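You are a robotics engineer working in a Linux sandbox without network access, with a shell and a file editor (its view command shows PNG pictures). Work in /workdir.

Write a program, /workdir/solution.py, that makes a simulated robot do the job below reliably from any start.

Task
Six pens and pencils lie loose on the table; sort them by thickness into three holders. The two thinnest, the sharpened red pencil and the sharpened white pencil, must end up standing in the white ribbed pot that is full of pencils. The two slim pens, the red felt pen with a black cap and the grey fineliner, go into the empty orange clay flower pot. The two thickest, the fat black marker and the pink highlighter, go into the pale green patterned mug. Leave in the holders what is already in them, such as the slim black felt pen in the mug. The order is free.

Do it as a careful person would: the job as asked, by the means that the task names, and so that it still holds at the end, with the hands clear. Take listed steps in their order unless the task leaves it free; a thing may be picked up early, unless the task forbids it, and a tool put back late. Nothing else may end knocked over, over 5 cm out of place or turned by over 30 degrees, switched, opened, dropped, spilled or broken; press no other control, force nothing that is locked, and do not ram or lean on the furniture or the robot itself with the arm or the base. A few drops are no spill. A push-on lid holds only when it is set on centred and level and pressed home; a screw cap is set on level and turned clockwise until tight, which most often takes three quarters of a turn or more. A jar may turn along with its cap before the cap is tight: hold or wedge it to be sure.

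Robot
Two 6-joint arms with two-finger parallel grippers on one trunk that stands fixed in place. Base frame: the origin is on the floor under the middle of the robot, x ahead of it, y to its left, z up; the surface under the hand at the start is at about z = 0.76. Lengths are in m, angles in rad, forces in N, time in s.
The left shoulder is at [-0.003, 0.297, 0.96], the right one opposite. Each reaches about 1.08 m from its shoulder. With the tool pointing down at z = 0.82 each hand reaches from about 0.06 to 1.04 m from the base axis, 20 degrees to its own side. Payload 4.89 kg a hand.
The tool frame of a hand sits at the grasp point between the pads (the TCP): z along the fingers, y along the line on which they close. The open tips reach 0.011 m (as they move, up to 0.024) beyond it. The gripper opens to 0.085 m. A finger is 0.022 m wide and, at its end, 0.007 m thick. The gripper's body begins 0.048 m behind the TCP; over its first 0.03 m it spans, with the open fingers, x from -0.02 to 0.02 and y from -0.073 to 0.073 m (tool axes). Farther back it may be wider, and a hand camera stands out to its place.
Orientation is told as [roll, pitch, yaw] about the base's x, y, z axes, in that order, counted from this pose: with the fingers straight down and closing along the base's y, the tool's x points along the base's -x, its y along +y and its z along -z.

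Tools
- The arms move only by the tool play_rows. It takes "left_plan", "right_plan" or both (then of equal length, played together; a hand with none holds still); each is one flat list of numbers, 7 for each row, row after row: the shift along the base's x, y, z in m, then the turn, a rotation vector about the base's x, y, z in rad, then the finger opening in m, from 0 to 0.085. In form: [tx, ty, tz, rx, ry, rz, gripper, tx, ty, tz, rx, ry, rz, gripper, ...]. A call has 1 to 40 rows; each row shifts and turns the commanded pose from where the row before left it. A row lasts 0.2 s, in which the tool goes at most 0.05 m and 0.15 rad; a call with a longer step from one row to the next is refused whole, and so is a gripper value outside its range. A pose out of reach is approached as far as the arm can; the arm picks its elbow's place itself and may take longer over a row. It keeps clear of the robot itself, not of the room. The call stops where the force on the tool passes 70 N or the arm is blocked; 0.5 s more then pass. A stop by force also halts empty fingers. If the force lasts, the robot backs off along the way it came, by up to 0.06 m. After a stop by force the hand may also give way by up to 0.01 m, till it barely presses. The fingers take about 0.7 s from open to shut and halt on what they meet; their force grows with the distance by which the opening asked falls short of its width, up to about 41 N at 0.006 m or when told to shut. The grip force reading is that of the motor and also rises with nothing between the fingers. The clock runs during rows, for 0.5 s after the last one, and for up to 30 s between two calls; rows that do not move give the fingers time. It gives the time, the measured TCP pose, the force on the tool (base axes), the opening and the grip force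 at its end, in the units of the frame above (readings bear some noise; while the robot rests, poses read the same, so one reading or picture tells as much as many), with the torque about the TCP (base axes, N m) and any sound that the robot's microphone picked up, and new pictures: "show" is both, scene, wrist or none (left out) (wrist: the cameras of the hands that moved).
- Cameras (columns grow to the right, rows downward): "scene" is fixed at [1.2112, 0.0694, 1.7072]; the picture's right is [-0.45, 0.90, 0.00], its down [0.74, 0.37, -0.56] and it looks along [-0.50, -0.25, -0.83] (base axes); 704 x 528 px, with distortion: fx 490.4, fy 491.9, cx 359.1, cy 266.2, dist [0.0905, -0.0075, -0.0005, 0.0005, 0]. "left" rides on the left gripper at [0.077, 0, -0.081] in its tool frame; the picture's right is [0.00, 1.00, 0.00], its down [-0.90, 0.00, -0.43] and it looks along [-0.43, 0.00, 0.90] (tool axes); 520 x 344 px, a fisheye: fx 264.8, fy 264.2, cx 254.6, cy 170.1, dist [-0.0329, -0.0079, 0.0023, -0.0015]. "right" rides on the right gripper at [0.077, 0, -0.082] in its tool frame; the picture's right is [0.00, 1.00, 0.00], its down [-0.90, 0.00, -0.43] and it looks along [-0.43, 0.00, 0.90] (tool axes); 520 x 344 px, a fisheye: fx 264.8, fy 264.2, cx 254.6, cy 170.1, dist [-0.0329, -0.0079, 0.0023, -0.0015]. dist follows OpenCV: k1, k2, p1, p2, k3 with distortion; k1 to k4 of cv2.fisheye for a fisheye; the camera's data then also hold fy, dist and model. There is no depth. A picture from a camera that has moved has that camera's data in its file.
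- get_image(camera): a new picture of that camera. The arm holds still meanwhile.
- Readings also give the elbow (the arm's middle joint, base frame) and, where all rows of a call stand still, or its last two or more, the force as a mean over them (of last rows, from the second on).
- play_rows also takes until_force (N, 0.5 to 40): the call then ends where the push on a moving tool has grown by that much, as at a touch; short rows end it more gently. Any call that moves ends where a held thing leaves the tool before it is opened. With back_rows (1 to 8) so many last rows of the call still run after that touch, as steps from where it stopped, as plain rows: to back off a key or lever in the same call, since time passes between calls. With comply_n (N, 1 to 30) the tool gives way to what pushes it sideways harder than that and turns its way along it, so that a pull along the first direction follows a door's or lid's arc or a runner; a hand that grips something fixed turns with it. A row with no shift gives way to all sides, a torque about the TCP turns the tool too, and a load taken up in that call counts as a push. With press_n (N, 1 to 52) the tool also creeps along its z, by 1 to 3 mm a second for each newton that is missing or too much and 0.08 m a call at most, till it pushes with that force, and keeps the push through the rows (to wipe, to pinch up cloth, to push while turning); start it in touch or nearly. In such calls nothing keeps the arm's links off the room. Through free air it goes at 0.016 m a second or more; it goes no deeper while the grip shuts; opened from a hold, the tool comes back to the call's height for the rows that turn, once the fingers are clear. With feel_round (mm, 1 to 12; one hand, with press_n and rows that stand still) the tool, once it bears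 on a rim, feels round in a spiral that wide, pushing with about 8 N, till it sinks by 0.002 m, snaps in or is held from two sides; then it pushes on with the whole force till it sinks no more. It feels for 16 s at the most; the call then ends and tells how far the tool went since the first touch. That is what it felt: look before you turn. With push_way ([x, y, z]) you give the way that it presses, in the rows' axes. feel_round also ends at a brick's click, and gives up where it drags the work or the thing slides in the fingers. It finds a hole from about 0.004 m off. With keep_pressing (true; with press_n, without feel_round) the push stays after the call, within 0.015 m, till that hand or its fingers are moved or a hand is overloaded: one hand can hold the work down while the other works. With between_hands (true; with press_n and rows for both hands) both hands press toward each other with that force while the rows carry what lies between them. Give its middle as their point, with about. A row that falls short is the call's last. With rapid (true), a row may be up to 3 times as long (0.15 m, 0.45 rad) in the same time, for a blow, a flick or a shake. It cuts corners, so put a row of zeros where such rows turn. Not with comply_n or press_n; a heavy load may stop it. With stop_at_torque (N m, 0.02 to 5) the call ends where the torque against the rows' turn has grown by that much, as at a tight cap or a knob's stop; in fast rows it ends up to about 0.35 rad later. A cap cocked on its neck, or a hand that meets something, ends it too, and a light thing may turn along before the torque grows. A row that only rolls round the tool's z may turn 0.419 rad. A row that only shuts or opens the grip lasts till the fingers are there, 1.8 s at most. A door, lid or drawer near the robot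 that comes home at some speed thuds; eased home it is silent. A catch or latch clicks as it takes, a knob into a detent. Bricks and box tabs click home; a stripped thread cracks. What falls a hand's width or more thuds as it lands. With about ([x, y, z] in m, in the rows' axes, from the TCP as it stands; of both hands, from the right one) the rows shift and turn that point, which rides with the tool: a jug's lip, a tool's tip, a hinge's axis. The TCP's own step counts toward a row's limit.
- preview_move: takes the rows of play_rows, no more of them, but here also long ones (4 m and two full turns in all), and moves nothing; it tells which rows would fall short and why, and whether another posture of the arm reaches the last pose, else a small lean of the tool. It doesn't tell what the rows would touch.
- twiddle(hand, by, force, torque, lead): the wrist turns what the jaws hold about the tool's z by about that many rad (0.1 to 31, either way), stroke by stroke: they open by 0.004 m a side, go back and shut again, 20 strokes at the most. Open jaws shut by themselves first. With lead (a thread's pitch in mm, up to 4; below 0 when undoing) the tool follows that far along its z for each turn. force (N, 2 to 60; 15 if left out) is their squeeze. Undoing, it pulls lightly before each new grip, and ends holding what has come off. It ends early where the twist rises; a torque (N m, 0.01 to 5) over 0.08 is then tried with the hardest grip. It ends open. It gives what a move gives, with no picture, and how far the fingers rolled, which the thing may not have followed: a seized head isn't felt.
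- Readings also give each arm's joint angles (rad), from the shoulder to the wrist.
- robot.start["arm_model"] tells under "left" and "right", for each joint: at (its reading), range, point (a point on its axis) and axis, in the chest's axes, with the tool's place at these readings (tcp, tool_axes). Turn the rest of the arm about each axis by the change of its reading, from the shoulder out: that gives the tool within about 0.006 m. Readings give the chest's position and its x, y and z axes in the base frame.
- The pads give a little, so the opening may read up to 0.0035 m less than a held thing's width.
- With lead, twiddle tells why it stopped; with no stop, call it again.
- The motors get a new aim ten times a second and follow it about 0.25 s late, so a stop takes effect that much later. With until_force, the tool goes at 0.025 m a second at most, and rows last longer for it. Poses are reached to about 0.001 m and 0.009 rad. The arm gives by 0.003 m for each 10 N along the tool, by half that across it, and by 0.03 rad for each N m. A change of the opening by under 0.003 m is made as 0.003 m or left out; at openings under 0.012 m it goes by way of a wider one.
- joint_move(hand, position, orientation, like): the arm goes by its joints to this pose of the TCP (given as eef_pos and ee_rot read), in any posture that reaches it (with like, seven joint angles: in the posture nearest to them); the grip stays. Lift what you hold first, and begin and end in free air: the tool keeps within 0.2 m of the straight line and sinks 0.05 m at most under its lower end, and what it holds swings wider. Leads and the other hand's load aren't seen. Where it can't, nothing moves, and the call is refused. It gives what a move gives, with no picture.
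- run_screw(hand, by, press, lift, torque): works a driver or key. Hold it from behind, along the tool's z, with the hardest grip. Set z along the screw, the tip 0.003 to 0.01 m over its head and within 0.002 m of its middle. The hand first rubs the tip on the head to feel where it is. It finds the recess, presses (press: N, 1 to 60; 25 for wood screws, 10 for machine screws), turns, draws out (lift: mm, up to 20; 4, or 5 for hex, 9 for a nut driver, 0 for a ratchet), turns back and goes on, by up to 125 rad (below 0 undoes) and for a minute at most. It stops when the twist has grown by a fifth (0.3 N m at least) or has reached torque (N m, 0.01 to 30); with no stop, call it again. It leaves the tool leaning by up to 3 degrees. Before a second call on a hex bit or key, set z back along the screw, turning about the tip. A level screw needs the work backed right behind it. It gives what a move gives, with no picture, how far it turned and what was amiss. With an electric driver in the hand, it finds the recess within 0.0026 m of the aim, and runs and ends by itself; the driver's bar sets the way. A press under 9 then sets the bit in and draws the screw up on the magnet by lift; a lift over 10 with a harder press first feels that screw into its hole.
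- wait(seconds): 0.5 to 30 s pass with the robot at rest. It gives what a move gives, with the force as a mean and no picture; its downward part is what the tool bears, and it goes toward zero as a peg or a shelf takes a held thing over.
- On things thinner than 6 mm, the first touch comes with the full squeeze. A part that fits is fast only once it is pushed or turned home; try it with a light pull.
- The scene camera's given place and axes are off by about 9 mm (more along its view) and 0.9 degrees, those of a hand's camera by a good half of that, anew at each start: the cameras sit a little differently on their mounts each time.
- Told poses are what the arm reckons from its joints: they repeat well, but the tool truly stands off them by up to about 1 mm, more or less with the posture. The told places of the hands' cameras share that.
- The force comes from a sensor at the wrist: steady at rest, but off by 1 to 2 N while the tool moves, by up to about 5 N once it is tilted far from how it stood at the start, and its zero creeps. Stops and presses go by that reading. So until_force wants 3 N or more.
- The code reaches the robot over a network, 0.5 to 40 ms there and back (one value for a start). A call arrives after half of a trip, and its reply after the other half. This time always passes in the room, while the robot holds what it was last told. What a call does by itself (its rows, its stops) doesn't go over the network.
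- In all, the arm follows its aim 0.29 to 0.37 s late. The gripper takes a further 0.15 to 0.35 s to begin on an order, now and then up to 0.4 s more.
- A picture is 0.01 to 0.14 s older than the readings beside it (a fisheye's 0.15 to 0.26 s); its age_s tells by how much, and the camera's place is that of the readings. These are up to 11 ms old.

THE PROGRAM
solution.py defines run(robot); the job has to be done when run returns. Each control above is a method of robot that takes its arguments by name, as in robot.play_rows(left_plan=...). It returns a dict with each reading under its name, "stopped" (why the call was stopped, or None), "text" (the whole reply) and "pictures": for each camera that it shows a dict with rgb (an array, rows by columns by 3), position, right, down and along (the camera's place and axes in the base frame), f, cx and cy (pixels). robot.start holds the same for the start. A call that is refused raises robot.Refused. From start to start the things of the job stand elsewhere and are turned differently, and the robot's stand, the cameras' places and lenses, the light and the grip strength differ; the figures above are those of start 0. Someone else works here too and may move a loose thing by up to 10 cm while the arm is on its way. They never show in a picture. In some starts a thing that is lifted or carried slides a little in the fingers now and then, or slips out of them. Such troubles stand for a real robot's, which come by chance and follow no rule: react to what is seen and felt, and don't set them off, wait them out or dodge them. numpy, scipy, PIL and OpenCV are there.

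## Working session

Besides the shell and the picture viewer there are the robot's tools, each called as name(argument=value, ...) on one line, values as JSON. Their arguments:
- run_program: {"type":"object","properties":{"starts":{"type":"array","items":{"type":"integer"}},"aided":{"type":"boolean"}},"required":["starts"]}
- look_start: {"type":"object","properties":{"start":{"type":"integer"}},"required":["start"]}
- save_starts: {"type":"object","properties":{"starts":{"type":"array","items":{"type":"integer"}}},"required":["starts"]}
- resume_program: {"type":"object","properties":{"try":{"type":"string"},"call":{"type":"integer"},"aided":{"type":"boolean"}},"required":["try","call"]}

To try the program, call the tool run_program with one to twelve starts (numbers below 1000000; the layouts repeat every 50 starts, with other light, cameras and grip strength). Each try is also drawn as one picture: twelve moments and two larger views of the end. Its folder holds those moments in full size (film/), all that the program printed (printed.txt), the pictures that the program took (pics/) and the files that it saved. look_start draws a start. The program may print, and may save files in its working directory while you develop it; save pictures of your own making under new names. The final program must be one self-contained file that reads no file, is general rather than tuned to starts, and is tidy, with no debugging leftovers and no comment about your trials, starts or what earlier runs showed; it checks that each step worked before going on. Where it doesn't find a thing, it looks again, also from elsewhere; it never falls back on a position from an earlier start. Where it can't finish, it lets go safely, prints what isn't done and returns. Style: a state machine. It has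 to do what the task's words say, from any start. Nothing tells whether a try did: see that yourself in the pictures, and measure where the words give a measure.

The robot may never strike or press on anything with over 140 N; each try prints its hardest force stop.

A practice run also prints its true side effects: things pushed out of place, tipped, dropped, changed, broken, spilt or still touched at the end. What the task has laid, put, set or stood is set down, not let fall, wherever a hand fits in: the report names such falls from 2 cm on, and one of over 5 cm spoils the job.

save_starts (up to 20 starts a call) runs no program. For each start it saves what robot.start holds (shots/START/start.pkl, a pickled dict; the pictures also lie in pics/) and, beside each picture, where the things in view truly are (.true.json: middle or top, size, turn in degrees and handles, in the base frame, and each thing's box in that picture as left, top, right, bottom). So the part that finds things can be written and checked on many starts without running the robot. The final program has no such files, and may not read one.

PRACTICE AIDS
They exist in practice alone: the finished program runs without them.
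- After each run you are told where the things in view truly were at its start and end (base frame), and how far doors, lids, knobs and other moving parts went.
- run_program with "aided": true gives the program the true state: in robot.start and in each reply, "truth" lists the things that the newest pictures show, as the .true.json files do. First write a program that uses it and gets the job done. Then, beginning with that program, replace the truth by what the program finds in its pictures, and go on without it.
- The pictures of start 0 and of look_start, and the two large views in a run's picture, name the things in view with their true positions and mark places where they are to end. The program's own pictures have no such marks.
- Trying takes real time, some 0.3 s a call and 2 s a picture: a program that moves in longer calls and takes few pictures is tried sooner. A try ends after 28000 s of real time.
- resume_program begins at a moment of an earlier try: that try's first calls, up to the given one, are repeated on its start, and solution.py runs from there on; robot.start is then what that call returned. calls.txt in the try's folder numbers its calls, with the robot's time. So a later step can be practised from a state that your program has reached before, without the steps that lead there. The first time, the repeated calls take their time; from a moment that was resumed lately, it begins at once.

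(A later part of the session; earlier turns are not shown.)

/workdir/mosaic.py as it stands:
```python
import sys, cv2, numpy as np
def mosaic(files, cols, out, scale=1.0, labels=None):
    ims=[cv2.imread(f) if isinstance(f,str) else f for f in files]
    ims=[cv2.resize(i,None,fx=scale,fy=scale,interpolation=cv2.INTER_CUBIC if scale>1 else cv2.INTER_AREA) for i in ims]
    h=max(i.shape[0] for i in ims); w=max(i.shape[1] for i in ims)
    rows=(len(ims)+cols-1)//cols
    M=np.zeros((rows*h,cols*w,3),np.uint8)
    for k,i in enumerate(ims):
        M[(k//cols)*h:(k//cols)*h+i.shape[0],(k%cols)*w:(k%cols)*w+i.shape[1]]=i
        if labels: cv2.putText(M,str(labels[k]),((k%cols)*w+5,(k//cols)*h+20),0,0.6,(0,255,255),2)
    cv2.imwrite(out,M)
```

```bash
cd /workdir; ls; ls src; wc -l src/*.py; cat src/a_base.py
```

```text
cams.pkl
dev.py
mosaic.py
mounts.pkl
pics
runs
shots
solution.py
src
start0
t_cal.py
t_col.py
t_rim.py
t_stand.py
truth.py
v
a_base.py
b_arm.py
c_view.py
collect.py
d_things.py
exp1.py
kin0.py
   95 src/a_base.py
  218 src/b_arm.py
  164 src/c_view.py
   64 src/collect.py
  262 src/d_things.py
   89 src/exp1.py
   48 src/kin0.py
  940 total
"""Sort six loose pens and pencils into three holders.

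Each pen is pinched near one end with the hand leaning along it, so that a quarter turn of the
wrist stands it upright. It is then lowered along a free line in its holder until it touches the
floor, and let go. Everything is found in the pictures; run() steps through the states of Job.
"""
from dataclasses import dataclass, field
from itertools import product

import cv2
import numpy as np
from scipy import ndimage
from scipy.optimize import least_squares
from scipy.spatial.transform import Rotation

TABLE_Z = 0.76
UP = np.array([0.0, 0.0, 1.0])
FINGERS_DOWN = np.diag([-1.0, 1.0, -1.0])
SIDE = {"left": 1.0, "right": -1.0}
OTHER = {"left": "right", "right": "left"}
WIDE_OPEN = 0.085


# ---------------------------------------------------------------------------------- geometry

def unit(v):
    v = np.asarray(v, float)
    return v / np.maximum(np.linalg.norm(v, axis=-1, keepdims=True), 1e-12)


def dot(a, b):
    return np.sum(a * b, axis=-1)


def wrap(angle):
    return (angle + np.pi) % (2 * np.pi) - np.pi


def ramp(value, low, high):
    """0 at low, 1 at high, linear in between; low may lie above high."""
    return np.clip((value - low) / (high - low), 0.0, 1.0)


def heading(angle):
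    angle = np.asarray(angle, float)
    return np.stack([np.cos(angle), np.sin(angle), np.zeros_like(angle)], -1)


def leaning(azimuth, tilt):
    """Unit vector that is tilted from straight up toward an azimuth."""
    tilt = np.asarray(tilt, float)[..., None]
    return heading(azimuth) * np.sin(tilt) + UP * np.cos(tilt)


def on_table(xy, height=0.0):
    xy = np.asarray(xy, float)[..., :2]
    return np.concatenate([xy, np.broadcast_to(TABLE_Z + height, xy.shape[:-1])[..., None]], -1)


def grid(xs, ys):
    return np.stack(np.meshgrid(xs, ys, indexing="ij"), -1)


@dataclass
class Pose:
    """Place and axes of a tool; both may carry a leading dimension of several poses."""
    p: np.ndarray
    R: np.ndarray

    @staticmethod
    def of(position, euler):
        return Pose(np.array(position, float), Rotation.from_euler("xyz", euler).as_matrix() @ FINGERS_DOWN)

    @staticmethod
    def stack(poses):
        return Pose(np.array([q.p for q in poses]), np.array([q.R for q in poses]))

    def __getitem__(self, index):
        return Pose(self.p[index], self.R[index])

    def shifted(self, by):
        p = self.p + by
        return Pose(p, np.broadcast_to(self.R, p.shape[:-1] + (3, 3)))

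    def carry(self, points):
        """Points of the tool frame, in the base frame."""
        return self.p[..., None, :] + points @ np.swapaxes(self.R, -1, -2)

    def tilt_and_twist(self):
        axis = np.cross(-UP, self.R[:, 2])
        tilt = unit(axis) * np.arctan2(np.linalg.norm(axis), -self.R[2, 2])
        level = Rotation.from_rotvec(-tilt).as_matrix() @ self.R @ FINGERS_DOWN
        return tilt, np.arctan2(level[1, 0], level[0, 0])
```

```bash
cd /workdir; cat src/b_arm.py
```

```text
# ---------------------------------------------------------------------------------- the arms

FINGERTIP_CORNER = np.array([-0.011, 0.0, 0.024])
LENS = np.array([0.077, 0.0, -0.081])
LENS_AXES = np.array([[0.0, 1.0, 0.0], [-0.902, 0.0, -0.431], [-0.431, 0.0, 0.902]]).T


def hand_balls(opening):
    """The hand as balls in the tool frame: rows of x, y, z and radius."""
    half = opening / 2
    finger = [(x, half + 0.005, z, 0.005) for x in (-0.007, 0.007) for z in (0.019, 0.008)]
    finger += [(x, half + 0.009, z, 0.008) for x in (-0.005, 0.005) for z in (0.004, -0.008)]
    finger += [(0.0, half + 0.012, -0.024, 0.015), (0.0, half + 0.026, -0.036, 0.014),
               (0.0, 0.6 * half + 0.037, -0.056, 0.016), (0.0, 0.056, -0.080, 0.018),
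               (0.0, 0.5 * half + 0.010, -0.056, 0.020), (0.0, 0.042, -0.098, 0.024)]
    finger = np.array(finger)
    body = [(0.0, 0.0, z, 0.041) for z in (-0.108, -0.14, -0.175, -0.21)]
    camera = [(0.084, 0.0, -0.094, 0.028), (0.052, 0.0, -0.112, 0.022)]
    return np.vstack([finger, finger * [1, -1, 1, 1], body, camera])


class Arm:
    """Closed-form kinematics of one arm, in the posture family that it starts in."""

    def __init__(self, model, chest):
        joints = [0, 1, 3, 4, 5, 6]
        points = np.array(model["point"])[joints] + chest
        axes = np.array(model["axis"])[joints]
        tool = Pose(np.array(model["tcp"]) + chest, np.array(model["tool_axes"]).T)
        normal, along = axes[1], tool.R[:, 2]

        def in_plane(v):
            return np.linalg.norm(v - normal * (v @ normal))

        self.limits = np.array(model["range"])[joints]
        self.base = points[0]
        self.upper, self.fore = in_plane(points[2] - points[1]), in_plane(points[3] - points[2])
        self.hand = (tool.p - points[4]) @ along
        wrist = tool.p - self.hand * along
        self.offset, self.link = (wrist - self.base) @ normal, in_plane(wrist - points[3])
        self.signs = np.sign([axes[0] @ UP, 1.0, axes[2] @ normal, axes[3] @ normal,
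                              axes[4] @ np.cross(along, normal), axes[5] @ along])
        self.zero = np.zeros(6)
        self.zero = np.array(model["at"])[joints] - self.solve(Pose.stack([tool]))[0][0]

    def solve(self, poses):
        """For each pose: joint angles, the slack to the nearest limit (rad) and balls round the links."""
        along = poses.R[:, :, 2]
        wrist = poses.p - self.hand * along
        out = wrist - self.base
        swing = np.arctan2(out[:, 1], out[:, 0])
        swing -= np.arcsin(np.clip(self.offset / np.hypot(out[:, 0], out[:, 1]), -1, 1))
        ahead = heading(swing)
        normal = np.cross(UP, ahead)
        link = unit(np.cross(along, normal))
        knuckle = wrist - self.link * link
        fore_end = knuckle - self.offset * normal
        reach, rise = dot(fore_end - self.base, ahead), fore_end[:, 2] - self.base[2]
        bend = (reach ** 2 + rise ** 2 - self.upper ** 2 - self.fore ** 2) / (2 * self.upper * self.fore)
        elbow = np.arccos(np.clip(bend, -1, 1))
        shoulder = np.arctan2(reach, rise) - np.arctan2(self.fore * np.sin(elbow),
                                                        self.upper + self.fore * np.cos(elbow))
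        pitch = np.arctan2(-link[:, 2], dot(link, ahead))
        sideways = np.arcsin(np.clip(dot(along, normal), -1, 1))
        roll = np.arctan2(dot(poses.R[:, :, 1], link), -dot(poses.R[:, :, 0], link))
        angles = self.zero + self.signs * np.stack(
            [swing, shoulder, elbow, pitch - shoulder - elbow, sideways, roll], 1)
        slack = np.minimum(angles - self.limits[:, 0], self.limits[:, 1] - angles).min(1)
        slack = np.minimum.reduce([slack, elbow - 0.22, 1.25 - np.abs(sideways)])
        elbow_at = self.base + self.upper * leaning(swing, shoulder)
        centres = [wrist, wrist - 0.03 * along, (wrist + knuckle) / 2, knuckle, knuckle - 0.03 * link,
                   (knuckle + fore_end) / 2]
        centres += [fore_end + share * (elbow_at - fore_end) for share in (0.0, 0.2, 0.4, 0.7, 1.0)]
        return angles, slack, np.stack(centres, 1)

    def line(self, start, end, shares):
        """Poses along a straight move; the hand twists the way round that its last joint allows."""
        (tilt0, twist0), (tilt1, twist1) = start.tilt_and_twist(), end.tilt_and_twist()
        change = np.diff(self.solve(Pose.stack([start, end]))[0], axis=0)[0] * self.signs
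        twist = change[0] - change[5]
        twist += wrap(twist1 - twist0 - twist)
        s = np.asarray(shares)[:, None]
        turn = Rotation.from_rotvec(tilt0 + s * (tilt1 - tilt0)) * Rotation.from_rotvec((twist0 + s * twist) * UP)
        return Pose(start.p + s * (end.p - start.p), turn.as_matrix() @ FINGERS_DOWN)

    def steps(self, start, end, stride, turn=0.14):
        """The same line cut into steps of at most that length and turn, the start included."""
        probe = self.line(start, end, np.linspace(0, 1, 9))
        count = max(np.linalg.norm(end.p - start.p) / stride,
                    8 * np.linalg.norm(turns_between(probe), axis=1).max() / turn)
        return self.line(start, end, np.linspace(0, 1, int(count) + 2))


def turns_between(poses):
    return Rotation.from_matrix(poses.R[1:] @ np.swapaxes(poses.R[:-1], 1, 2)).as_rotvec()


LINK_RADIUS = 0.055


def column_gap(points, radii, columns):
    """Gap of balls to the nearest of some upright cylinders, given as x, y, radius and top."""
    gap = np.full(points.shape[:-1], 1.0)
    for x, y, radius, top in columns:
        side, above = np.hypot(points[..., 0] - x, points[..., 1] - y) - radius, points[..., 2] - top
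        outside = np.hypot(np.maximum(side, 0), np.maximum(above, 0))
        gap = np.minimum(gap, outside + np.minimum(np.maximum(side, above), 0) - radii)
    return gap


class Blocked(Exception):
    """A move has no free way, or did not arrive."""


class Body:
    """Moves the robot and keeps its latest readings."""

    def __init__(self, robot):
        self.robot = robot
        self.reading = robot.start
        chest = np.array(robot.start["chest position"])
        self.arms = {hand: Arm(robot.start["arm_model"][hand], chest) for hand in SIDE}
        self.opening = {hand: WIDE_OPEN for hand in SIDE}
        self.load = {hand: np.zeros((0, 4)) for hand in SIDE}
        self.own_columns = [(*arm.base[:2], 0.09, arm.base[2] + 0.07) for arm in self.arms.values()]
        self.own_columns.append((chest[0], chest[1], 0.06, 2.0))

    def pose(self, hand):
        return Pose.of(self.reading[hand + "_eef_pos"], self.reading[hand + "_ee_rot"])

    def width(self, hand):
        return self.reading[hand + "_width"]

    def balls(self, hand, poses, opening=None, load=None):
        """Centres and radii of hand, load and links at the poses, and the joints' slack."""
        opening = self.width(hand) if opening is None else opening
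        shape = np.vstack([hand_balls(opening), self.load[hand] if load is None else load])
        _, slack, links = self.arms[hand].solve(poses)
        centres = np.concatenate([poses.carry(shape[:, :3]), links], 1)
        return centres, np.r_[shape[:, 3], np.full(links.shape[1], LINK_RADIUS)], slack

    def clearance(self, hand, poses, columns, opening=None, load=None, table=True):
        """The smallest gap to the room at each pose; -1 where the arm does not reach it."""
        centres, radii, slack = self.balls(hand, poses, opening, load)
        gap = column_gap(centres, radii, columns).min(1)
        gap = np.minimum(gap, column_gap(centres[:, :-4], radii[:-4], self.own_columns).min(1))
        if table:
            gap = np.minimum(gap, (centres[..., 2] - radii).min(1) - TABLE_Z)
        return np.where(slack > 0.015, gap, -1.0)

    def gap_to_other_arm(self, hand, poses):
        centres, radii, _ = self.balls(hand, poses)
        others, other_radii, _ = self.balls(OTHER[hand], Pose.stack([self.pose(OTHER[hand])]))
        apart = np.linalg.norm(centres[:, ::3, None] - others[0, ::2], axis=-1)
        return (apart - radii[::3, None] - other_radii[::2]).min((1, 2)) - 0.04

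    def route(self, hand, goal, columns):
        """Corners of the shortest of a few ways to the goal that stays clear; None if there is none."""
        arm, start = self.arms[hand], self.pose(hand)
        ends = self.clearance(hand, Pose.stack([start, goal]), columns)
        if ends[1] < -0.5:
            return None
        home = arm.base + 0.45 * unit((start.p + goal.p) / 2 * [1, 1, 0] - arm.base * [1, 1, 0])
        ways = [[goal]]
        for rise in (0.0, 0.05, 0.1, 0.16, 0.24):
            level = max(start.p[2], goal.p[2]) + rise
            first, last = (q.shifted(UP * (level - q.p[2])) for q in (start, goal))
            inner = [Pose(np.r_[home[:2], level], q.R) for q in (start, goal)]
            ways += [[first, goal], [last, goal], [first, last, goal], [inner[1], goal], [inner[0], goal],
                     [first, inner[1], last, goal], [first, *inner, last, goal], [*inner, goal]]
        ways.sort(key=lambda way: sum(np.linalg.norm(b.p - a.p) + 0.02 for a, b in zip([start] + way, way)))
        for margin, way in product((0.04, 0.015), ways):
            legs = [arm.steps(a, b, 0.025, 0.1) for a, b in zip([start] + way, way)]
            poses = Pose(np.concatenate([leg.p for leg in legs]), np.concatenate([leg.R for leg in legs]))
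            gone = np.cumsum(np.r_[0, np.linalg.norm(np.diff(poses.p, axis=0), axis=1)])
            wanted = np.minimum.reduce([np.full(len(gone), margin), ends[0] - 0.003 + 0.3 * gone,
                                        ends[1] - 0.003 + 0.3 * (gone[-1] - gone)])
            if (self.clearance(hand, poses, columns) >= wanted).all() \
                    and (self.gap_to_other_arm(hand, poses[1:]) > 0).all():
                return way
        return None

    def rows(self, hand, way, stride):
        legs = [self.arms[hand].steps(a, b, stride) for a, b in zip([self.pose(hand)] + way, way)]
        return np.vstack([np.c_[np.diff(leg.p, axis=0), turns_between(leg)] for leg in legs])

    def play(self, hand, rows, **options):
        """Plays rows of shifts and turns; tells whether all of them ran."""
        rows = np.c_[rows, np.full(len(rows), self.opening[hand])]
        for part in np.array_split(rows, -(-len(rows) // 40)):
            self.reading = self.robot.play_rows(**{hand + "_plan": part.ravel().tolist()}, **options)
            if self.reading["stopped"]:
                return False
        return True

    def move(self, hand, way, stride=0.045):
        """Goes through the poses and comes to rest at the last one."""
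        ran = self.play(hand, np.vstack([self.rows(hand, way, stride), np.zeros((1, 6))]))
        here = self.pose(hand)
        turn = np.linalg.norm(turns_between(Pose.stack([here, way[-1]])))
        if not ran or np.linalg.norm(here.p - way[-1].p) > 0.012 or turn > 0.08:
            raise Blocked(self.reading["stopped"] or "the arm fell short")

    def travel(self, hand, goal, columns, stride=0.045):
        way = self.route(hand, goal, columns)
        if way is None:
            raise Blocked("no free way")
        self.move(hand, way, stride)

    def feel(self, hand, goal, stride, force=3.0):
        """Creeps toward a pose; tells whether something stopped it."""
        return not self.play(hand, self.rows(hand, [goal], stride), until_force=force)

    def set_fingers(self, hand, opening):
        self.opening[hand] = float(np.clip(opening, 0.0, WIDE_OPEN))
        self.play(hand, np.zeros((1, 6)))
```

```bash
cd /workdir; cat src/c_view.py
```

```text
# ---------------------------------------------------------------------------------- pictures

@dataclass
class Camera:
    """What is learnt about a hand camera: its error on the mount, and the table's tint in it."""
    mount: np.ndarray = field(default_factory=lambda: np.zeros(6))
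    tint: np.ndarray = field(default_factory=lambda: np.zeros(2))


class View:
    """One picture of a hand camera, with the geometry to look things up in it."""

    def __init__(self, picture, opening, camera, load=()):
        self.rgb = np.asarray(picture["rgb"], np.float32)
        self.picture, self.opening, self.load = picture, opening, load
        self.focal = np.array([picture["f"], picture["fy"]])
        self.centre = np.array([picture["cx"], picture["cy"]])
        self.dist = np.asarray(picture["dist"], float)
        self.remount(camera.mount)
        self.usable = self.unobstructed(camera.mount)
        red, green, blue = np.moveaxis(np.log(cv2.GaussianBlur(self.rgb, (0, 0), 0.6) + 8), 2, 0)
        rows, cols = self.usable.shape
        spots = self.ground(grid(np.arange(0, cols, 4), np.arange(0, rows, 4)).swapaxes(0, 1))
        table = (self.usable[::4, ::4] > 0) & (np.abs(spots[..., :2] - [0.7, 0.0]) < [0.5, 0.8]).all(-1)
        level = np.percentile(green[::4, ::4][table] if table.sum() > 200 else green, 65)
        self.table_pixels = self.rgb[::4, ::4][table & (np.abs(green[::4, ::4] - level) < 0.25)]
        # Log brightness, red over green and blue over green, each counted from the table's.
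        self.shades = np.stack([green - level, red - green - camera.tint[0], blue - green - camera.tint[1]],
                               -1).astype(np.float32)

    def remount(self, mount):
        told = np.stack([self.picture[axis] for axis in ("right", "down", "along")], 1)
        self.origin = np.asarray(self.picture["position"]) + told @ mount[:3]
        self.axes = told @ Rotation.from_rotvec(mount[3:]).as_matrix()

    def fisheye_radius(self, angle):
        return angle * np.polyval([*self.dist[3::-1], 1.0], angle ** 2)

    def pixels(self, local):
        """Pixels of points given in the camera's own axes; far outside for those out of its sight."""
        off = np.hypot(local[..., 0], local[..., 1])
        angle = np.arctan2(off, local[..., 2])
        flat = local[..., :2] * (self.fisheye_radius(angle) / np.maximum(off, 1e-9))[..., None]
        return np.where((angle < 1.35)[..., None], flat * self.focal + self.centre, -1e4)

    def project(self, points):
        return self.pixels((points - self.origin) @ self.axes)

    def rays(self, pixels):
        """Directions in the base frame that a hand camera sees at these pixels."""
        flat = (pixels - self.centre) / self.focal
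        angles = np.linspace(0, 1.35, 300)
        angle = np.interp(np.linalg.norm(flat, axis=-1), self.fisheye_radius(angles), angles)[..., None]
        return np.concatenate([unit(flat) * np.sin(angle), np.cos(angle)], -1) @ self.axes.T

    def ground(self, pixels, height=0.0):
        rays = self.rays(pixels)
        return self.origin + rays * ((TABLE_Z + height - self.origin[2]) / np.minimum(rays[..., 2:], -1e-3))

    def unobstructed(self, mount):
        """1 for pixels that show the room; 0 for the lens's dark corners, the fingers and their load."""
        rows, cols = self.rgb.shape[:2]
        v, u = np.mgrid[:rows, :cols]
        mask = ((np.hypot(u - self.centre[0], v - self.centre[1]) < self.focal[0]) & (v < 0.9 * rows))
        mask = mask.astype(np.uint8)
        half = self.opening / 2
        tip = 0.024 - 0.013 * (self.opening / WIDE_OPEN) ** 2
        sections = [(tip + 0.002, half - 0.001, half + 0.016), (tip - 0.04, half - 0.001, half + 0.022),
                    (tip - 0.052, half - 0.004, half + 0.042), (-0.075, 0.5 * half - 0.004, 0.085)]
        solids = [[(x, side * y, z) for z, *ys in pair for y in ys for x in (-0.015, 0.015)]
                  for side, pair in product((-1, 1), zip(sections, sections[1:]))]
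        solids += [[ball[:3] + (ball[3] + 0.003) * step for step in np.r_[np.eye(3), -np.eye(3)]]
                   for ball in self.load]
        turn = Rotation.from_rotvec(mount[3:]).as_matrix()
        for corners in solids:
            outline = self.pixels(((np.array(corners) - LENS) @ LENS_AXES - mount[:3]) @ turn)
            cv2.fillConvexPoly(mask, cv2.convexHull(outline[outline[:, 0] > -1e3].astype(np.int32)), 0)
        return mask.astype(np.float32)

    def sample(self, image, points):
        """Values of a layer of this picture where the points are seen; 0 outside it."""
        pixels = self.project(points).astype(np.float32).reshape(-1, 2)
        padded = np.resize(pixels, (-(-len(pixels) // 1024), 1024, 2))
        values = cv2.remap(image, padded, None, cv2.INTER_LINEAR).reshape(-1, *image.shape[2:])
        return values[:len(pixels)].reshape(points.shape[:-1] + image.shape[2:])

    def sees(self, points, columns=()):
        """Which points are in the picture and not hidden by one of the upright cylinders."""
        seen = self.sample(self.usable, points) > 0.99
        ray = self.origin - points
        for x, y, radius, top in columns:
            to_axis = np.array([x, y]) - points[..., :2]
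            share = dot(to_axis, ray[..., :2]) / np.maximum(dot(ray[..., :2], ray[..., :2]), 1e-9)
            share = np.clip(share, 0.0, np.clip((top - points[..., 2]) / ray[..., 2], 0.0, 1.0))
            seen &= np.linalg.norm(to_axis - share[..., None] * ray[..., :2], axis=-1) > radius
        return seen

    def footprint(self, points):
        """About how many metres of the table one pixel covers at these points."""
        ray = points - self.origin
        length = np.linalg.norm(ray, axis=-1)
        return length / self.focal[0] / np.sqrt(np.abs(ray[..., 2]) / length)


def match_table_marks(views, cell=0.0015, patch=10, search=11):
    """Finds marks on the table in pairs of views: rows of both views' numbers and both pixels."""
    origins = np.array([view.origin[:2] for view in views])
    low, high = origins.min(0) - 0.25, origins.max(0) + 0.35
    points = on_table(grid(np.arange(low[0], high[0], cell), np.arange(low[1], high[1], cell)))
    maps = []
    for view in views:
        grey = view.sample(view.rgb.mean(2), points)
        sharp = view.sees(points) & (view.footprint(points) < 2.2 * cell)
        inner = cv2.erode(sharp.astype(np.uint8), np.ones((2 * (patch + search) + 3,) * 2, np.uint8),
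                          borderValue=0)
        maps.append((cv2.GaussianBlur(grey, (0, 0), 1.0) - cv2.GaussianBlur(grey, (0, 0), 8.0), inner))
    found = []
    for a, b in product(range(len(views)), repeat=2):
        if a >= b:
            continue
        marks = cv2.goodFeaturesToTrack(np.clip(maps[a][0], -25, 25), 120, 0.01, 12,
                                        mask=maps[a][1] & maps[b][1], blockSize=9)
        for j, i in [] if marks is None else marks[:, 0].astype(int):
            wide = patch + search
            fit = cv2.matchTemplate(maps[b][0][i - wide:i + wide + 1, j - wide:j + wide + 1],
                                    maps[a][0][i - patch:i + patch + 1, j - patch:j + patch + 1],
                                    cv2.TM_CCOEFF_NORMED)
            r, c = np.unravel_index(fit.argmax(), fit.shape)
            if fit[r, c] > 0.7 and 0 < min(r, c) and max(r, c) < 2 * search:
                shift = np.array([r + peak_offset(fit[r - 1:r + 2, c]), c + peak_offset(fit[r, c - 1:c + 2])])
                other = points[i, j] + np.r_[(shift - search) * cell, 0.0]
                found.append([a, b, *views[a].project(points[i, j]), *views[b].project(other)])
    return np.array(found).reshape(-1, 6)


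def peak_offset(three):
    return 0.5 * (three[0] - three[2]) / min(three[0] - 2 * three[1] + three[2], -1e-9)


def calibrate(views):
    """Finds the shift and turn of a camera on its mount that make its views of the table agree."""
    pairs = match_table_marks(views)
    spread = np.array([0.004] * 3 + [0.007] * 3)

    def misfit(scaled):
        spots = np.zeros((2, len(pairs), 2))
        for number, view in enumerate(views):
            view.remount(scaled * spread)
            for side in (0, 1):
                rows = pairs[:, side] == number
                spots[side, rows] = view.ground(pairs[rows, 2 + 2 * side:4 + 2 * side])[:, :2]
        return (spots[0] - spots[1]).ravel()

    scaled = np.zeros(6)
    for noise in (0.003, 0.0008):
        def residuals(x):
            error = misfit(x) / noise
            return np.r_[0.5 * np.sign(error) * np.sqrt(np.log1p(error ** 2)), x]
        scaled = least_squares(residuals, scaled).x
    table = np.concatenate([view.table_pixels for view in views])
    table = np.log(table[table.max(1) <= max(250, np.percentile(table.max(1), 5))] + 8)
    return Camera(scaled * spread, np.median(table[:, ::2] - table[:, 1:2], axis=0))
```

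```bash
cd /workdir; cat src/d_things.py; cat dev.py; cat src/collect.py
```

```text
# ---------------------------------------------------------------------------------- the things

def colour(name, shades):
    """How far, from 0 to 1, table-relative shades look like a named colour."""
    light, red, blue = np.moveaxis(shades, -1, 0)
    neutral = ramp(np.abs(red + 0.06), 0.35, 0.18) * ramp(np.abs(blue - 0.08), 0.22, 0.1)
    purple = blue / np.maximum(red, 0.1)
    if name == "pink":
        return ramp(red, 0.3, 0.6) * ramp(purple, 0.35, 0.5)
    if name == "red":
        return ramp(red, 0.3, 0.6) * ramp(purple, 0.45, 0.3) * ramp(purple, -0.2, -0.02)
    if name == "black":
        return ramp(light, -0.65, -1.05) * neutral
    if name == "grey":
        return ramp(light, -0.25, -0.5) * ramp(light, -1.5, -1.15) * neutral
    if name == "white":
        return ramp(light, -0.4, -0.2) * ramp(blue - red, -0.04, 0.05) * ramp(blue - red, 0.45, 0.3)
    if name == "yellow":
        return ramp(blue, -0.12, -0.35) * ramp(light, -0.55, -0.3) * ramp(red, 0.45, 0.3)
    if name == "clay":
        return ramp(red, 0.3, 0.5) * ramp(blue, -0.05, -0.2)
    if name == "pale green":
        return ramp(red, -0.08, -0.14) * ramp(blue, -0.02, 0.03) * ramp(blue, 0.35, 0.2) * ramp(light, -1.4, -1.0)
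    if name == "leaf green":
        return ramp(red, -0.12, -0.22) * ramp(red, -0.9, -0.6) * ramp(blue, -0.1, -0.25) * ramp(light, -0.3, -0.6)
    if name == "pencils":
        olive = ramp(blue, -0.1, -0.25) * ramp(red, 0.15, 0.05) * ramp(light, -0.4, -0.7)
        return ramp(light, -0.5, -0.9) * ramp(red, 0.25, 0.1) * ramp(cv2.blur(olive, (35, 35)), 0.01, 0.06)
    raise KeyError(name)


@dataclass(frozen=True)
class Stand:
    """An upright thing. Its profile is (height, radius) where it shows its colour."""
    name: str
    colour: str
    profile: tuple
    outline: tuple          # (radius, height) of cylinders that hold it and what sticks out of it
    rim: float = 0.0        # height of the opening
    inner: float = 0.0      # radii of the opening, of the rim's outside and of the flat floor
    outer: float = 0.0
    floor: float = 0.0

    def columns(self, xy):
        return [(xy[0], xy[1], radius, TABLE_Z + height) for radius, height in self.outline]


FLOOR_HEIGHT = 0.007
PLANT = Stand("potted plant", "leaf green", ((0.15, 0.05), (0.18, 0.055)), ((0.11, 0.27), (0.125, 0.06)))
PENCIL_POT = Stand("white ribbed pot", "pencils", ((0.07, 0.048), (0.085, 0.05)), ((0.056, 0.08), (0.095, 0.175)),
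                   rim=0.079, inner=0.051, outer=0.055, floor=0.033)
CLAY_POT = Stand("clay pot", "clay", ((0.015, 0.034), (0.055, 0.044), (0.095, 0.055)), ((0.056, 0.1), (0.06, 0.125)),
                 rim=0.099, inner=0.047, outer=0.0555, floor=0.025)
MUG = Stand("mug", "pale green", ((0.02, 0.042), (0.06, 0.044), (0.095, 0.044)), ((0.046, 0.098), (0.075, 0.125)),
            rim=0.098, inner=0.040, outer=0.045, floor=0.030)
HOLDERS = (PENCIL_POT, CLAY_POT, MUG)


@dataclass(frozen=True)
class Pen:
    """A pen's axis points to the end that is best held: the barrel's end, or a pencil's point."""
    name: str
    length: float
    radius: float
    bands: tuple            # (from, to, colour), measured from the middle
    tails: tuple            # how far from the end to pinch: at the axis's far end, at its near end
    holder: Stand


PENS = (
    Pen("white pencil", 0.133, 0.0035, ((-0.066, -0.055, "yellow"), (-0.052, 0.050, "white")), (0.024, 0.016),
        PENCIL_POT),
    Pen("red pencil", 0.176, 0.0035, ((-0.068, 0.071, "red"),), (0.032, 0.03), PENCIL_POT),
    Pen("pink highlighter", 0.095, 0.0077, ((-0.047, 0.047, "pink"),), (0.016, 0.016), MUG),
    Pen("black marker", 0.127, 0.0072, ((-0.063, 0.063, "black"),), (0.02, 0.02), MUG),
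    Pen("grey fineliner", 0.120, 0.0042, ((-0.060, 0.060, "grey"),), (0.018, 0.018), CLAY_POT),
    Pen("red felt pen", 0.121, 0.0045, ((-0.060, -0.027, "black"), (-0.024, 0.060, "red")), (0.018, 0.018),
        CLAY_POT),
)


@dataclass
class Lying:
    """A pen on the table: its middle, the azimuth of its axis, and how well it matched (0 to 1)."""
    xy: np.ndarray
    azimuth: float
    score: float


# ---------------------------------------------------------------------------------- finding things

def stand_scores(stand, views, places):
    """For each place: how well the stand's colour fills its silhouette there and stops at its edge."""
    total, weight = np.zeros(len(places)), np.full(len(places), 1.0)
    for view in views:
        paint = cv2.blur(colour(stand.colour, view.shades).astype(np.float32), (3, 3))
        away = unit(on_table(places) * [1, 1, 0] - view.origin * [1, 1, 0])
        across = np.cross(UP, away)
        (low, foot), (high, top) = stand.profile[0], stand.profile[-1]
        inside = [on_table(places, h) + k * r * across for h, r in stand.profile for k in (-0.7, 0.0, 0.7)]
        inside += [on_table(places, high) + k * top * away for k in (-0.7, 0.7)]
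        outside = [on_table(places, h) + k * r * across for h, r in stand.profile for k in (-1.5, 1.5)]
        outside += [on_table(places, high) + 1.6 * top * away, on_table(places, low) - 1.8 * foot * away]
        inside, outside = np.array(inside), np.array(outside)
        share = view.sees(inside).all(0) * np.minimum(1.0, (0.002 / view.footprint(inside[0])) ** 2)
        total += share * (view.sample(paint, inside).mean(0) - view.sample(paint, outside).mean(0))
        weight += share
    return total / weight


def guess_stand(stand, views, taken, near=None, within=0.16):
    """Likely places of a stand, best first, as (score, place); on the whole table or near a point."""
    places = grid(np.arange(0.3, 1.2, 0.01), np.arange(-0.8, 0.8, 0.01)).reshape(-1, 2)
    if near is not None:
        places = places[np.linalg.norm(places - near, axis=1) < within]
    for other, xy in taken.items():
        if other is not stand:
            places = places[np.linalg.norm(places - xy, axis=1) > other.outline[0][0] + 0.035]
    scores = stand_scores(stand, views, places)
    guesses = []
    while len(guesses) < 3 and len(scores) and scores.max() > 0.02:
        best = places[scores.argmax()]
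        guesses.append((scores.max(), best))
        scores = np.where(np.linalg.norm(places - best, axis=1) < 0.07, 0.0, scores)
    return guesses


def rim_scores(holder, views, places):
    """For each place: the share of the holder's rim that shows there as an edge of the right kind."""
    spokes = heading(np.linspace(0, 2 * np.pi, 72, endpoint=False))
    middle = on_table(places, holder.rim)[:, None]
    total, count = 0.0, 20.0
    for view in views:
        def ring(radius):
            return view.sample(view.shades, middle + radius * spokes)
        step = max(0.002, 1.5 * view.footprint(middle[0, 0]))
        if holder is CLAY_POT:
            fall = ring(holder.outer - step) - ring(holder.outer + step)
            rise = ring(holder.inner + step) - ring(holder.inner - step)
            edge = (ramp(fall[..., 1], 0.0, 0.5) + ramp(rise[..., 0], 0.0, 0.4)) / 2
        else:
            rise = ring(holder.inner + step) - ring(holder.inner - step)
            edge = np.sqrt(ramp(rise[..., 0], 0.02, 0.4 if holder is MUG else 0.9))
        seen = view.sees(middle + holder.outer * spokes)
        total, count = total + (edge * seen).sum(1), count + seen.sum(1)
    return total / count


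def fit_rim(holder, views, near, within=0.03):
    """The middle of the holder's rim close to a point, and how much of the rim is seen there."""
    for span, step in ((within, 0.002), (0.002, 0.0005)):
        offsets = np.arange(-span, span + step / 2, step)
        places = near + grid(offsets, offsets).reshape(-1, 2)
        scores = rim_scores(holder, views, places)
        near = places[scores.argmax()]
    return near, scores.max()


def band_evidence(view, pen, name, middles, across):
    """How far the points lie on a stripe of this colour and of the pen's width."""
    blur = view.footprint(middles.reshape(-1, 3)[0])
    flank = pen.radius + 0.0015 + 1.2 * blur
    core = max(pen.radius - 0.0015 - blur, 0.0005)
    left, right, beyond_left, beyond_right = (view.sample(view.shades, middles + k * across)
                                              for k in (core, -core, flank, -flank))
    if name == "yellow":
        rise = np.minimum(beyond_left[..., 2] - left[..., 2], beyond_right[..., 2] - right[..., 2]) / 0.2
    else:
        way = {"white": [4.5, 0.0, 4.5], "grey": [-2.5, 0.0, 0.0]}.get(name, [-1.6, 0.0, 0.0])
        rise = np.minimum((left - beyond_left) @ way, (right - beyond_right) @ way)
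    return np.clip(rise, 0, 1) * colour(name, (left + right) / 2)


def pen_scores(pen, views, columns, xy, azimuth):
    """For each guess at a lying pen: how well its bands show, without running on past their ends."""
    along = heading(azimuth)
    across = np.cross(UP, along)[:, None]

    def shown(stations, name):
        points = on_table(xy, pen.radius)[:, None] + stations[:, None] * along[:, None]
        total, weight, seen = 0.0, 1e-9, False
        for view in views:
            visible = view.sees(points, columns)
            share = visible * view.footprint(points) ** -4 * 1e-12
            total, weight = total + share * band_evidence(view, pen, name, points, across), weight + share
            seen = seen | visible
        return np.where(seen, total / weight, 0.25).mean(1)

    score = np.prod([shown(np.arange(a + 0.001, b, 0.003), name) for a, b, name in pen.bands], 0)
    score = score ** (1 / len(pen.bands))
    for end, way, name in ((pen.bands[0][0], -1, pen.bands[0][2]), (pen.bands[-1][1], 1, pen.bands[-1][2])):
        score = score * (1 - 0.5 * shown(end + way * np.arange(0.003, 0.016, 0.003), name))
    return score


def pen_guesses(pen, views, columns, low, high, cell=0.002):
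    """Rough places of a pen within a box on the table, from a map of its colours."""
    points = on_table(grid(np.arange(low[0], high[0], cell), np.arange(low[1], high[1], cell)), pen.radius)
    names = {name for _, _, name in pen.bands}
    maps, weight = {name: 0.0 for name in names}, 1e-9
    for view in views:
        share = view.sees(points, columns) * view.footprint(points) ** -4 * 1e-12
        shades = view.sample(view.shades, points)
        for name in names:
            paint = colour(name, shades)
            if name == "white":
                bright = shades[..., 0] + shades[..., 2]
                paint = paint * ramp(bright - cv2.GaussianBlur(bright, (0, 0), 0.006 / cell), 0.0, 0.1)
            maps[name] = maps[name] + share * paint
        weight = weight + share
    for name in names:
        paint = (maps[name] / weight).astype(np.float32)
        size = 2 * int((pen.radius + 0.004) / cell) + 3
        maps[name] = cv2.morphologyEx(paint, cv2.MORPH_TOPHAT, np.ones((size, size), np.uint8))
    start, end, name = pen.bands[0] if pen.bands[0][2] == "yellow" else pen.bands[-1]
    smooth = cv2.GaussianBlur(maps[name], (0, 0), 0.002 / cell)
    seeds = np.argwhere((smooth == cv2.dilate(smooth, np.ones((7, 7), np.uint8))) & (smooth > 0.12))
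    seeds = seeds[np.argsort(-smooth[tuple(seeds.T)])[:150]]
    azimuths, stations = np.radians(np.arange(0, 360, 2.0)), np.arange(-pen.length, pen.length, cell)
    guesses = []
    for seed in seeds:
        spots = (seed + heading(azimuths)[:, None, :2] * stations[:, None] / cell).astype(np.float32)
        shifts = np.arange(start, end, cell)
        fit = 1.0
        for a, b, band in pen.bands:
            sums = np.cumsum(cv2.remap(maps[band], spots[..., 1], spots[..., 0], cv2.INTER_LINEAR), 1)
            first, last = (np.clip(np.searchsorted(stations, e - shifts), 0, len(stations) - 1) for e in (a, b))
            fit = fit * (sums[:, last] - sums[:, first]) / (last - first)
        i, k = np.unravel_index(fit.argmax(), fit.shape)
        guesses.append(Lying(points[tuple(seed)][:2] - shifts[k] * heading(azimuths[i])[:2], azimuths[i], fit[i, k]))
    distinct = []
    for guess in sorted(guesses, key=lambda g: -g.score):
        if guess.score > 0.02 and all(np.linalg.norm(guess.xy - g.xy) > 0.03 for g in distinct):
            distinct.append(guess)
    return distinct[:4]


def fit_pen(pen, views, columns, guess):
    """Refines a guess at a lying pen by a shrinking search on the sharpest views of it."""
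    place = on_table(guess.xy)
    ends = place + np.array([[-0.4], [0.0], [0.4]]) * pen.length * heading(guess.azimuth)
    views = sorted((v for v in views if v.sees(ends, columns).any()), key=lambda v: v.footprint(place))[:3]
    if not views:
        return Lying(guess.xy, guess.azimuth, 0.0)
    moves = np.array(list(product(range(-2, 3), repeat=3)), float)
    for scale in (1.0, 0.5, 0.25):
        along = heading(guess.azimuth)[:2]
        xy = guess.xy + scale * (0.004 * moves[:, :1] * along + 0.0012 * moves[:, 1:2] * [-along[1], along[0]])
        azimuth = guess.azimuth + scale * 0.02 * moves[:, 2]
        scores = pen_scores(pen, views, columns, xy, azimuth)
        best = scores > scores.max() - 0.01
        guess = Lying(xy[best].mean(0), azimuth[best].mean(), scores.max())
    return guess


def find_pen(pen, views, columns, near=None, within=0.2):
    """Matches of a lying pen, best first; on the whole table or near a point."""
    low, high = ([0.15, -0.8], [1.2, 0.8]) if near is None else (near - within, near + within)
    fits = [fit_pen(pen, views, columns, guess) for guess in pen_guesses(pen, views, columns, low, high)]
    return sorted(fits, key=lambda fit: -fit.score)


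import pickle, glob, numpy as np, cv2, time, sys, types
np.set_printoptions(precision=4,suppress=True,linewidth=170)
def load(*parts):
    m=types.ModuleType('sol'); sys.modules['sol']=m
    src=''.join(open(f).read() for f in sorted(glob.glob('/workdir/src/[a-h]_*.py')))
    open('/tmp/sol.py','w').write(src)
    exec(compile(src,'/tmp/sol.py','exec'),m.__dict__); return m
S=load()
LOGS=sorted(glob.glob('/workdir/runs/00[67]_start*/log.pkl'),key=lambda f:int(f.split('start')[1].split('/')[0]))
def getlog(f): return pickle.load(open(f,'rb'))
def num(f): return int(f.split('start')[1].split('/')[0])
from mosaic import mosaic
import os
MOUNTS=pickle.load(open('/workdir/cams.pkl','rb')) if os.path.exists('/workdir/cams.pkl') else {}
LEN={'pencil with a red lead':.176,'pencil with a white lead':.133,'highlighter':.094,'marker':.126,'fineliner':.12,'felt pen':.12}
def truepen(s,name):
    import json
    for c in ['scene','left','right']:
        for t in json.load(open(f'/workdir/shots/{s}/pics/000_{c}.true.json'))['things']:
            if t['name']==name and t['centre'][2]<0.78:
                if 'pencil' in name: a=S.heading(np.radians(t['yaw'])); c=np.array(t['centre'])
                else: a=S.heading(np.radians(t['yaw']+90)); c=np.array(t['centre'])-a*(LEN[name]-t['size'][2])/2
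                return c,a
def trueholders(s):
    from truth import truth
    T=truth(s); t=T['mug with a seedling pattern']; st=np.array(T['round wooden stand']['centre'][:2])
    return {'mug':np.array(t['centre'][:2])-0.018*S.heading(np.radians(t['yaw']))[:2],'clay':np.array(T['new clay pot']['centre'][:2]),'pot':st+[-0.036,0.241],'plant':st}
def views(f,pred):
    return [S.View(e['pic'],e['width'],S.Camera(*MOUNTS[num(f),e['hand']])) for e in getlog(f) if e['hand']!='scene' and pred(e)]
PEN={'pencil with a red lead':1,'pencil with a white lead':0,'highlighter':2,'marker':3,'fineliner':4,'felt pen':5}
import pickle
def view_poses(target, out, distance, rolls, row_angle=np.radians(13)):
    ray=-unit(out)
    a=unit(np.cross(ray,[0,1,0.])); b=np.cross(ray,a)
    side=np.cos(rolls)[:,None]*a+np.sin(rolls)[:,None]*b
    z=np.cos(row_angle)*ray+np.sin(row_angle)*side
    x=np.cos(row_angle)*side-np.sin(row_angle)*ray
    R=np.stack([x,np.cross(z,x),z],-1)
    return Pose(target-ray*distance-R@LENS,R)
def pinch(d,e,al):
    z=np.cos(al)*d-np.sin(al)*e; x=np.sin(al)*d+np.cos(al)*e
    return np.stack([x,np.cross(z,x),z],-1)
def run(robot):
    B=Body(robot); log=[]; T={}
    def tr(rd):
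        for t in rd['truth']: T[t['name']]=t
    tr(robot.start)
    def snap(h,tag):
        rd=robot.get_image(camera=h); tr(rd)
        log.append(dict(tag=tag,hand=h,pic=rd['pictures'][h],pose=(B.pose(h).p,B.pose(h).R) if h!='scene' else None,width=B.width(h) if h!='scene' else None,truth=dict(T)))
    for h in ['scene','left','right']:
        log.append(dict(tag='start',hand=h,pic=robot.start['pictures'][h],pose=(B.pose(h).p,B.pose(h).R) if h!='scene' else None,width=0.085,truth=dict(T)))
    try:
        S={'left':[(0.70,0.20,20,0),(0.70,0.48,-20,0),(0.42,0.22,0,18),(0.40,0.52,0,18)],
           'right':[(0.72,-0.45,20,0),(0.74,-0.18,-20,0),(0.42,-0.10,0,18),(0.40,-0.42,0,18)]}
        for h in S:
            for x,y,yaw,pitch in S[h]:
                B.travel(h,Pose.of([x,y,1.08],np.radians([0,pitch,yaw])),[]); snap(h,'survey')
        snap('scene','scene')
        def mug():
            t=T['mug with a seedling pattern']; return np.array(t['centre'][:2])-0.018*heading(np.radians(t['yaw']))[:2]
        st=np.array(T['round wooden stand']['centre'][:2])
        H=lambda: {'mug':mug(),'clay':np.array(T['new clay pot']['centre'][:2]),'pot':st+[-0.036,0.241]}
        cols=lambda: [(*H()['mug'],0.085,0.89),(*H()['clay'],0.058,0.86),(*H()['pot'],0.1,0.935),(*st,0.125,1.03)]
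        al=np.radians(45)
        for h,holders,pens in [('left',['pot'],['pencil with a red lead','pencil with a white lead']),('right',['mug','clay'],['highlighter','marker','fineliner','felt pen'])]:
            B.opening[h]=0.035
            for name in holders:
                for k in range(3):
                    c=H()[name]; toward=np.arctan2(*(B.arms[h].base[:2]-c)[::-1])
                    for tilt,az in [[(22,0)],[(18,110),(22,70),(28,45)],[(18,-110),(22,-70),(28,-45)]][k]:
                        P=view_poses(on_table(c,0.07),leaning(toward+np.radians(az),np.radians(tilt)),0.26,np.radians(np.arange(0,360,15.)))
                        ok=B.clearance(h,P,cols())>0.025
                        if ok.any():
                            q=B.arms[h].solve(P)[0]; q0=B.arms[h].solve(Pose.stack([B.pose(h)]))[0]
                            i=np.argmin(np.abs(q-q0).sum(1)+100*~ok)
                            try: B.travel(h,P[i],cols()); snap(h,name)
                            except Blocked as e: print('blocked',name,e)
                            break
                    else: print('no view',name,k)
            for name in pens:
                t=T[name]; L={'pencil with a red lead':.176,'pencil with a white lead':.133,'highlighter':.094,'marker':.126,'fineliner':.12,'felt pen':.12}[name]
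                if 'pencil' in name: a=heading(np.radians(t['yaw'])); c=np.array(t['centre'])
                else: a=heading(np.radians(t['yaw']+90)); c=np.array(t['centre'])-a*(L-t['size'][2])/2
                C=[]
                for d in (-a,a):
                    R=pinch(d,UP,al); C.append(Pose(on_table(c-d*(L/2-0.02),0.13)-R@FINGERTIP_CORNER,R))
                C=Pose.stack(C); cl=B.clearance(h,C.shifted(-0.12*UP),cols(),table=False)
                i=0 if cl[0]>0.02 else int(np.argmax(cl))
                try: B.travel(h,C[i],cols()); snap(h,'pre:'+name)
                except Blocked as e: print('blocked',name,e,cl)
            if h=='left': B.travel(h,Pose.of([0.35,0.6,1.1],[0,0,0]),cols())
    finally:
        pickle.dump(log,open('log.pkl','wb'))
```

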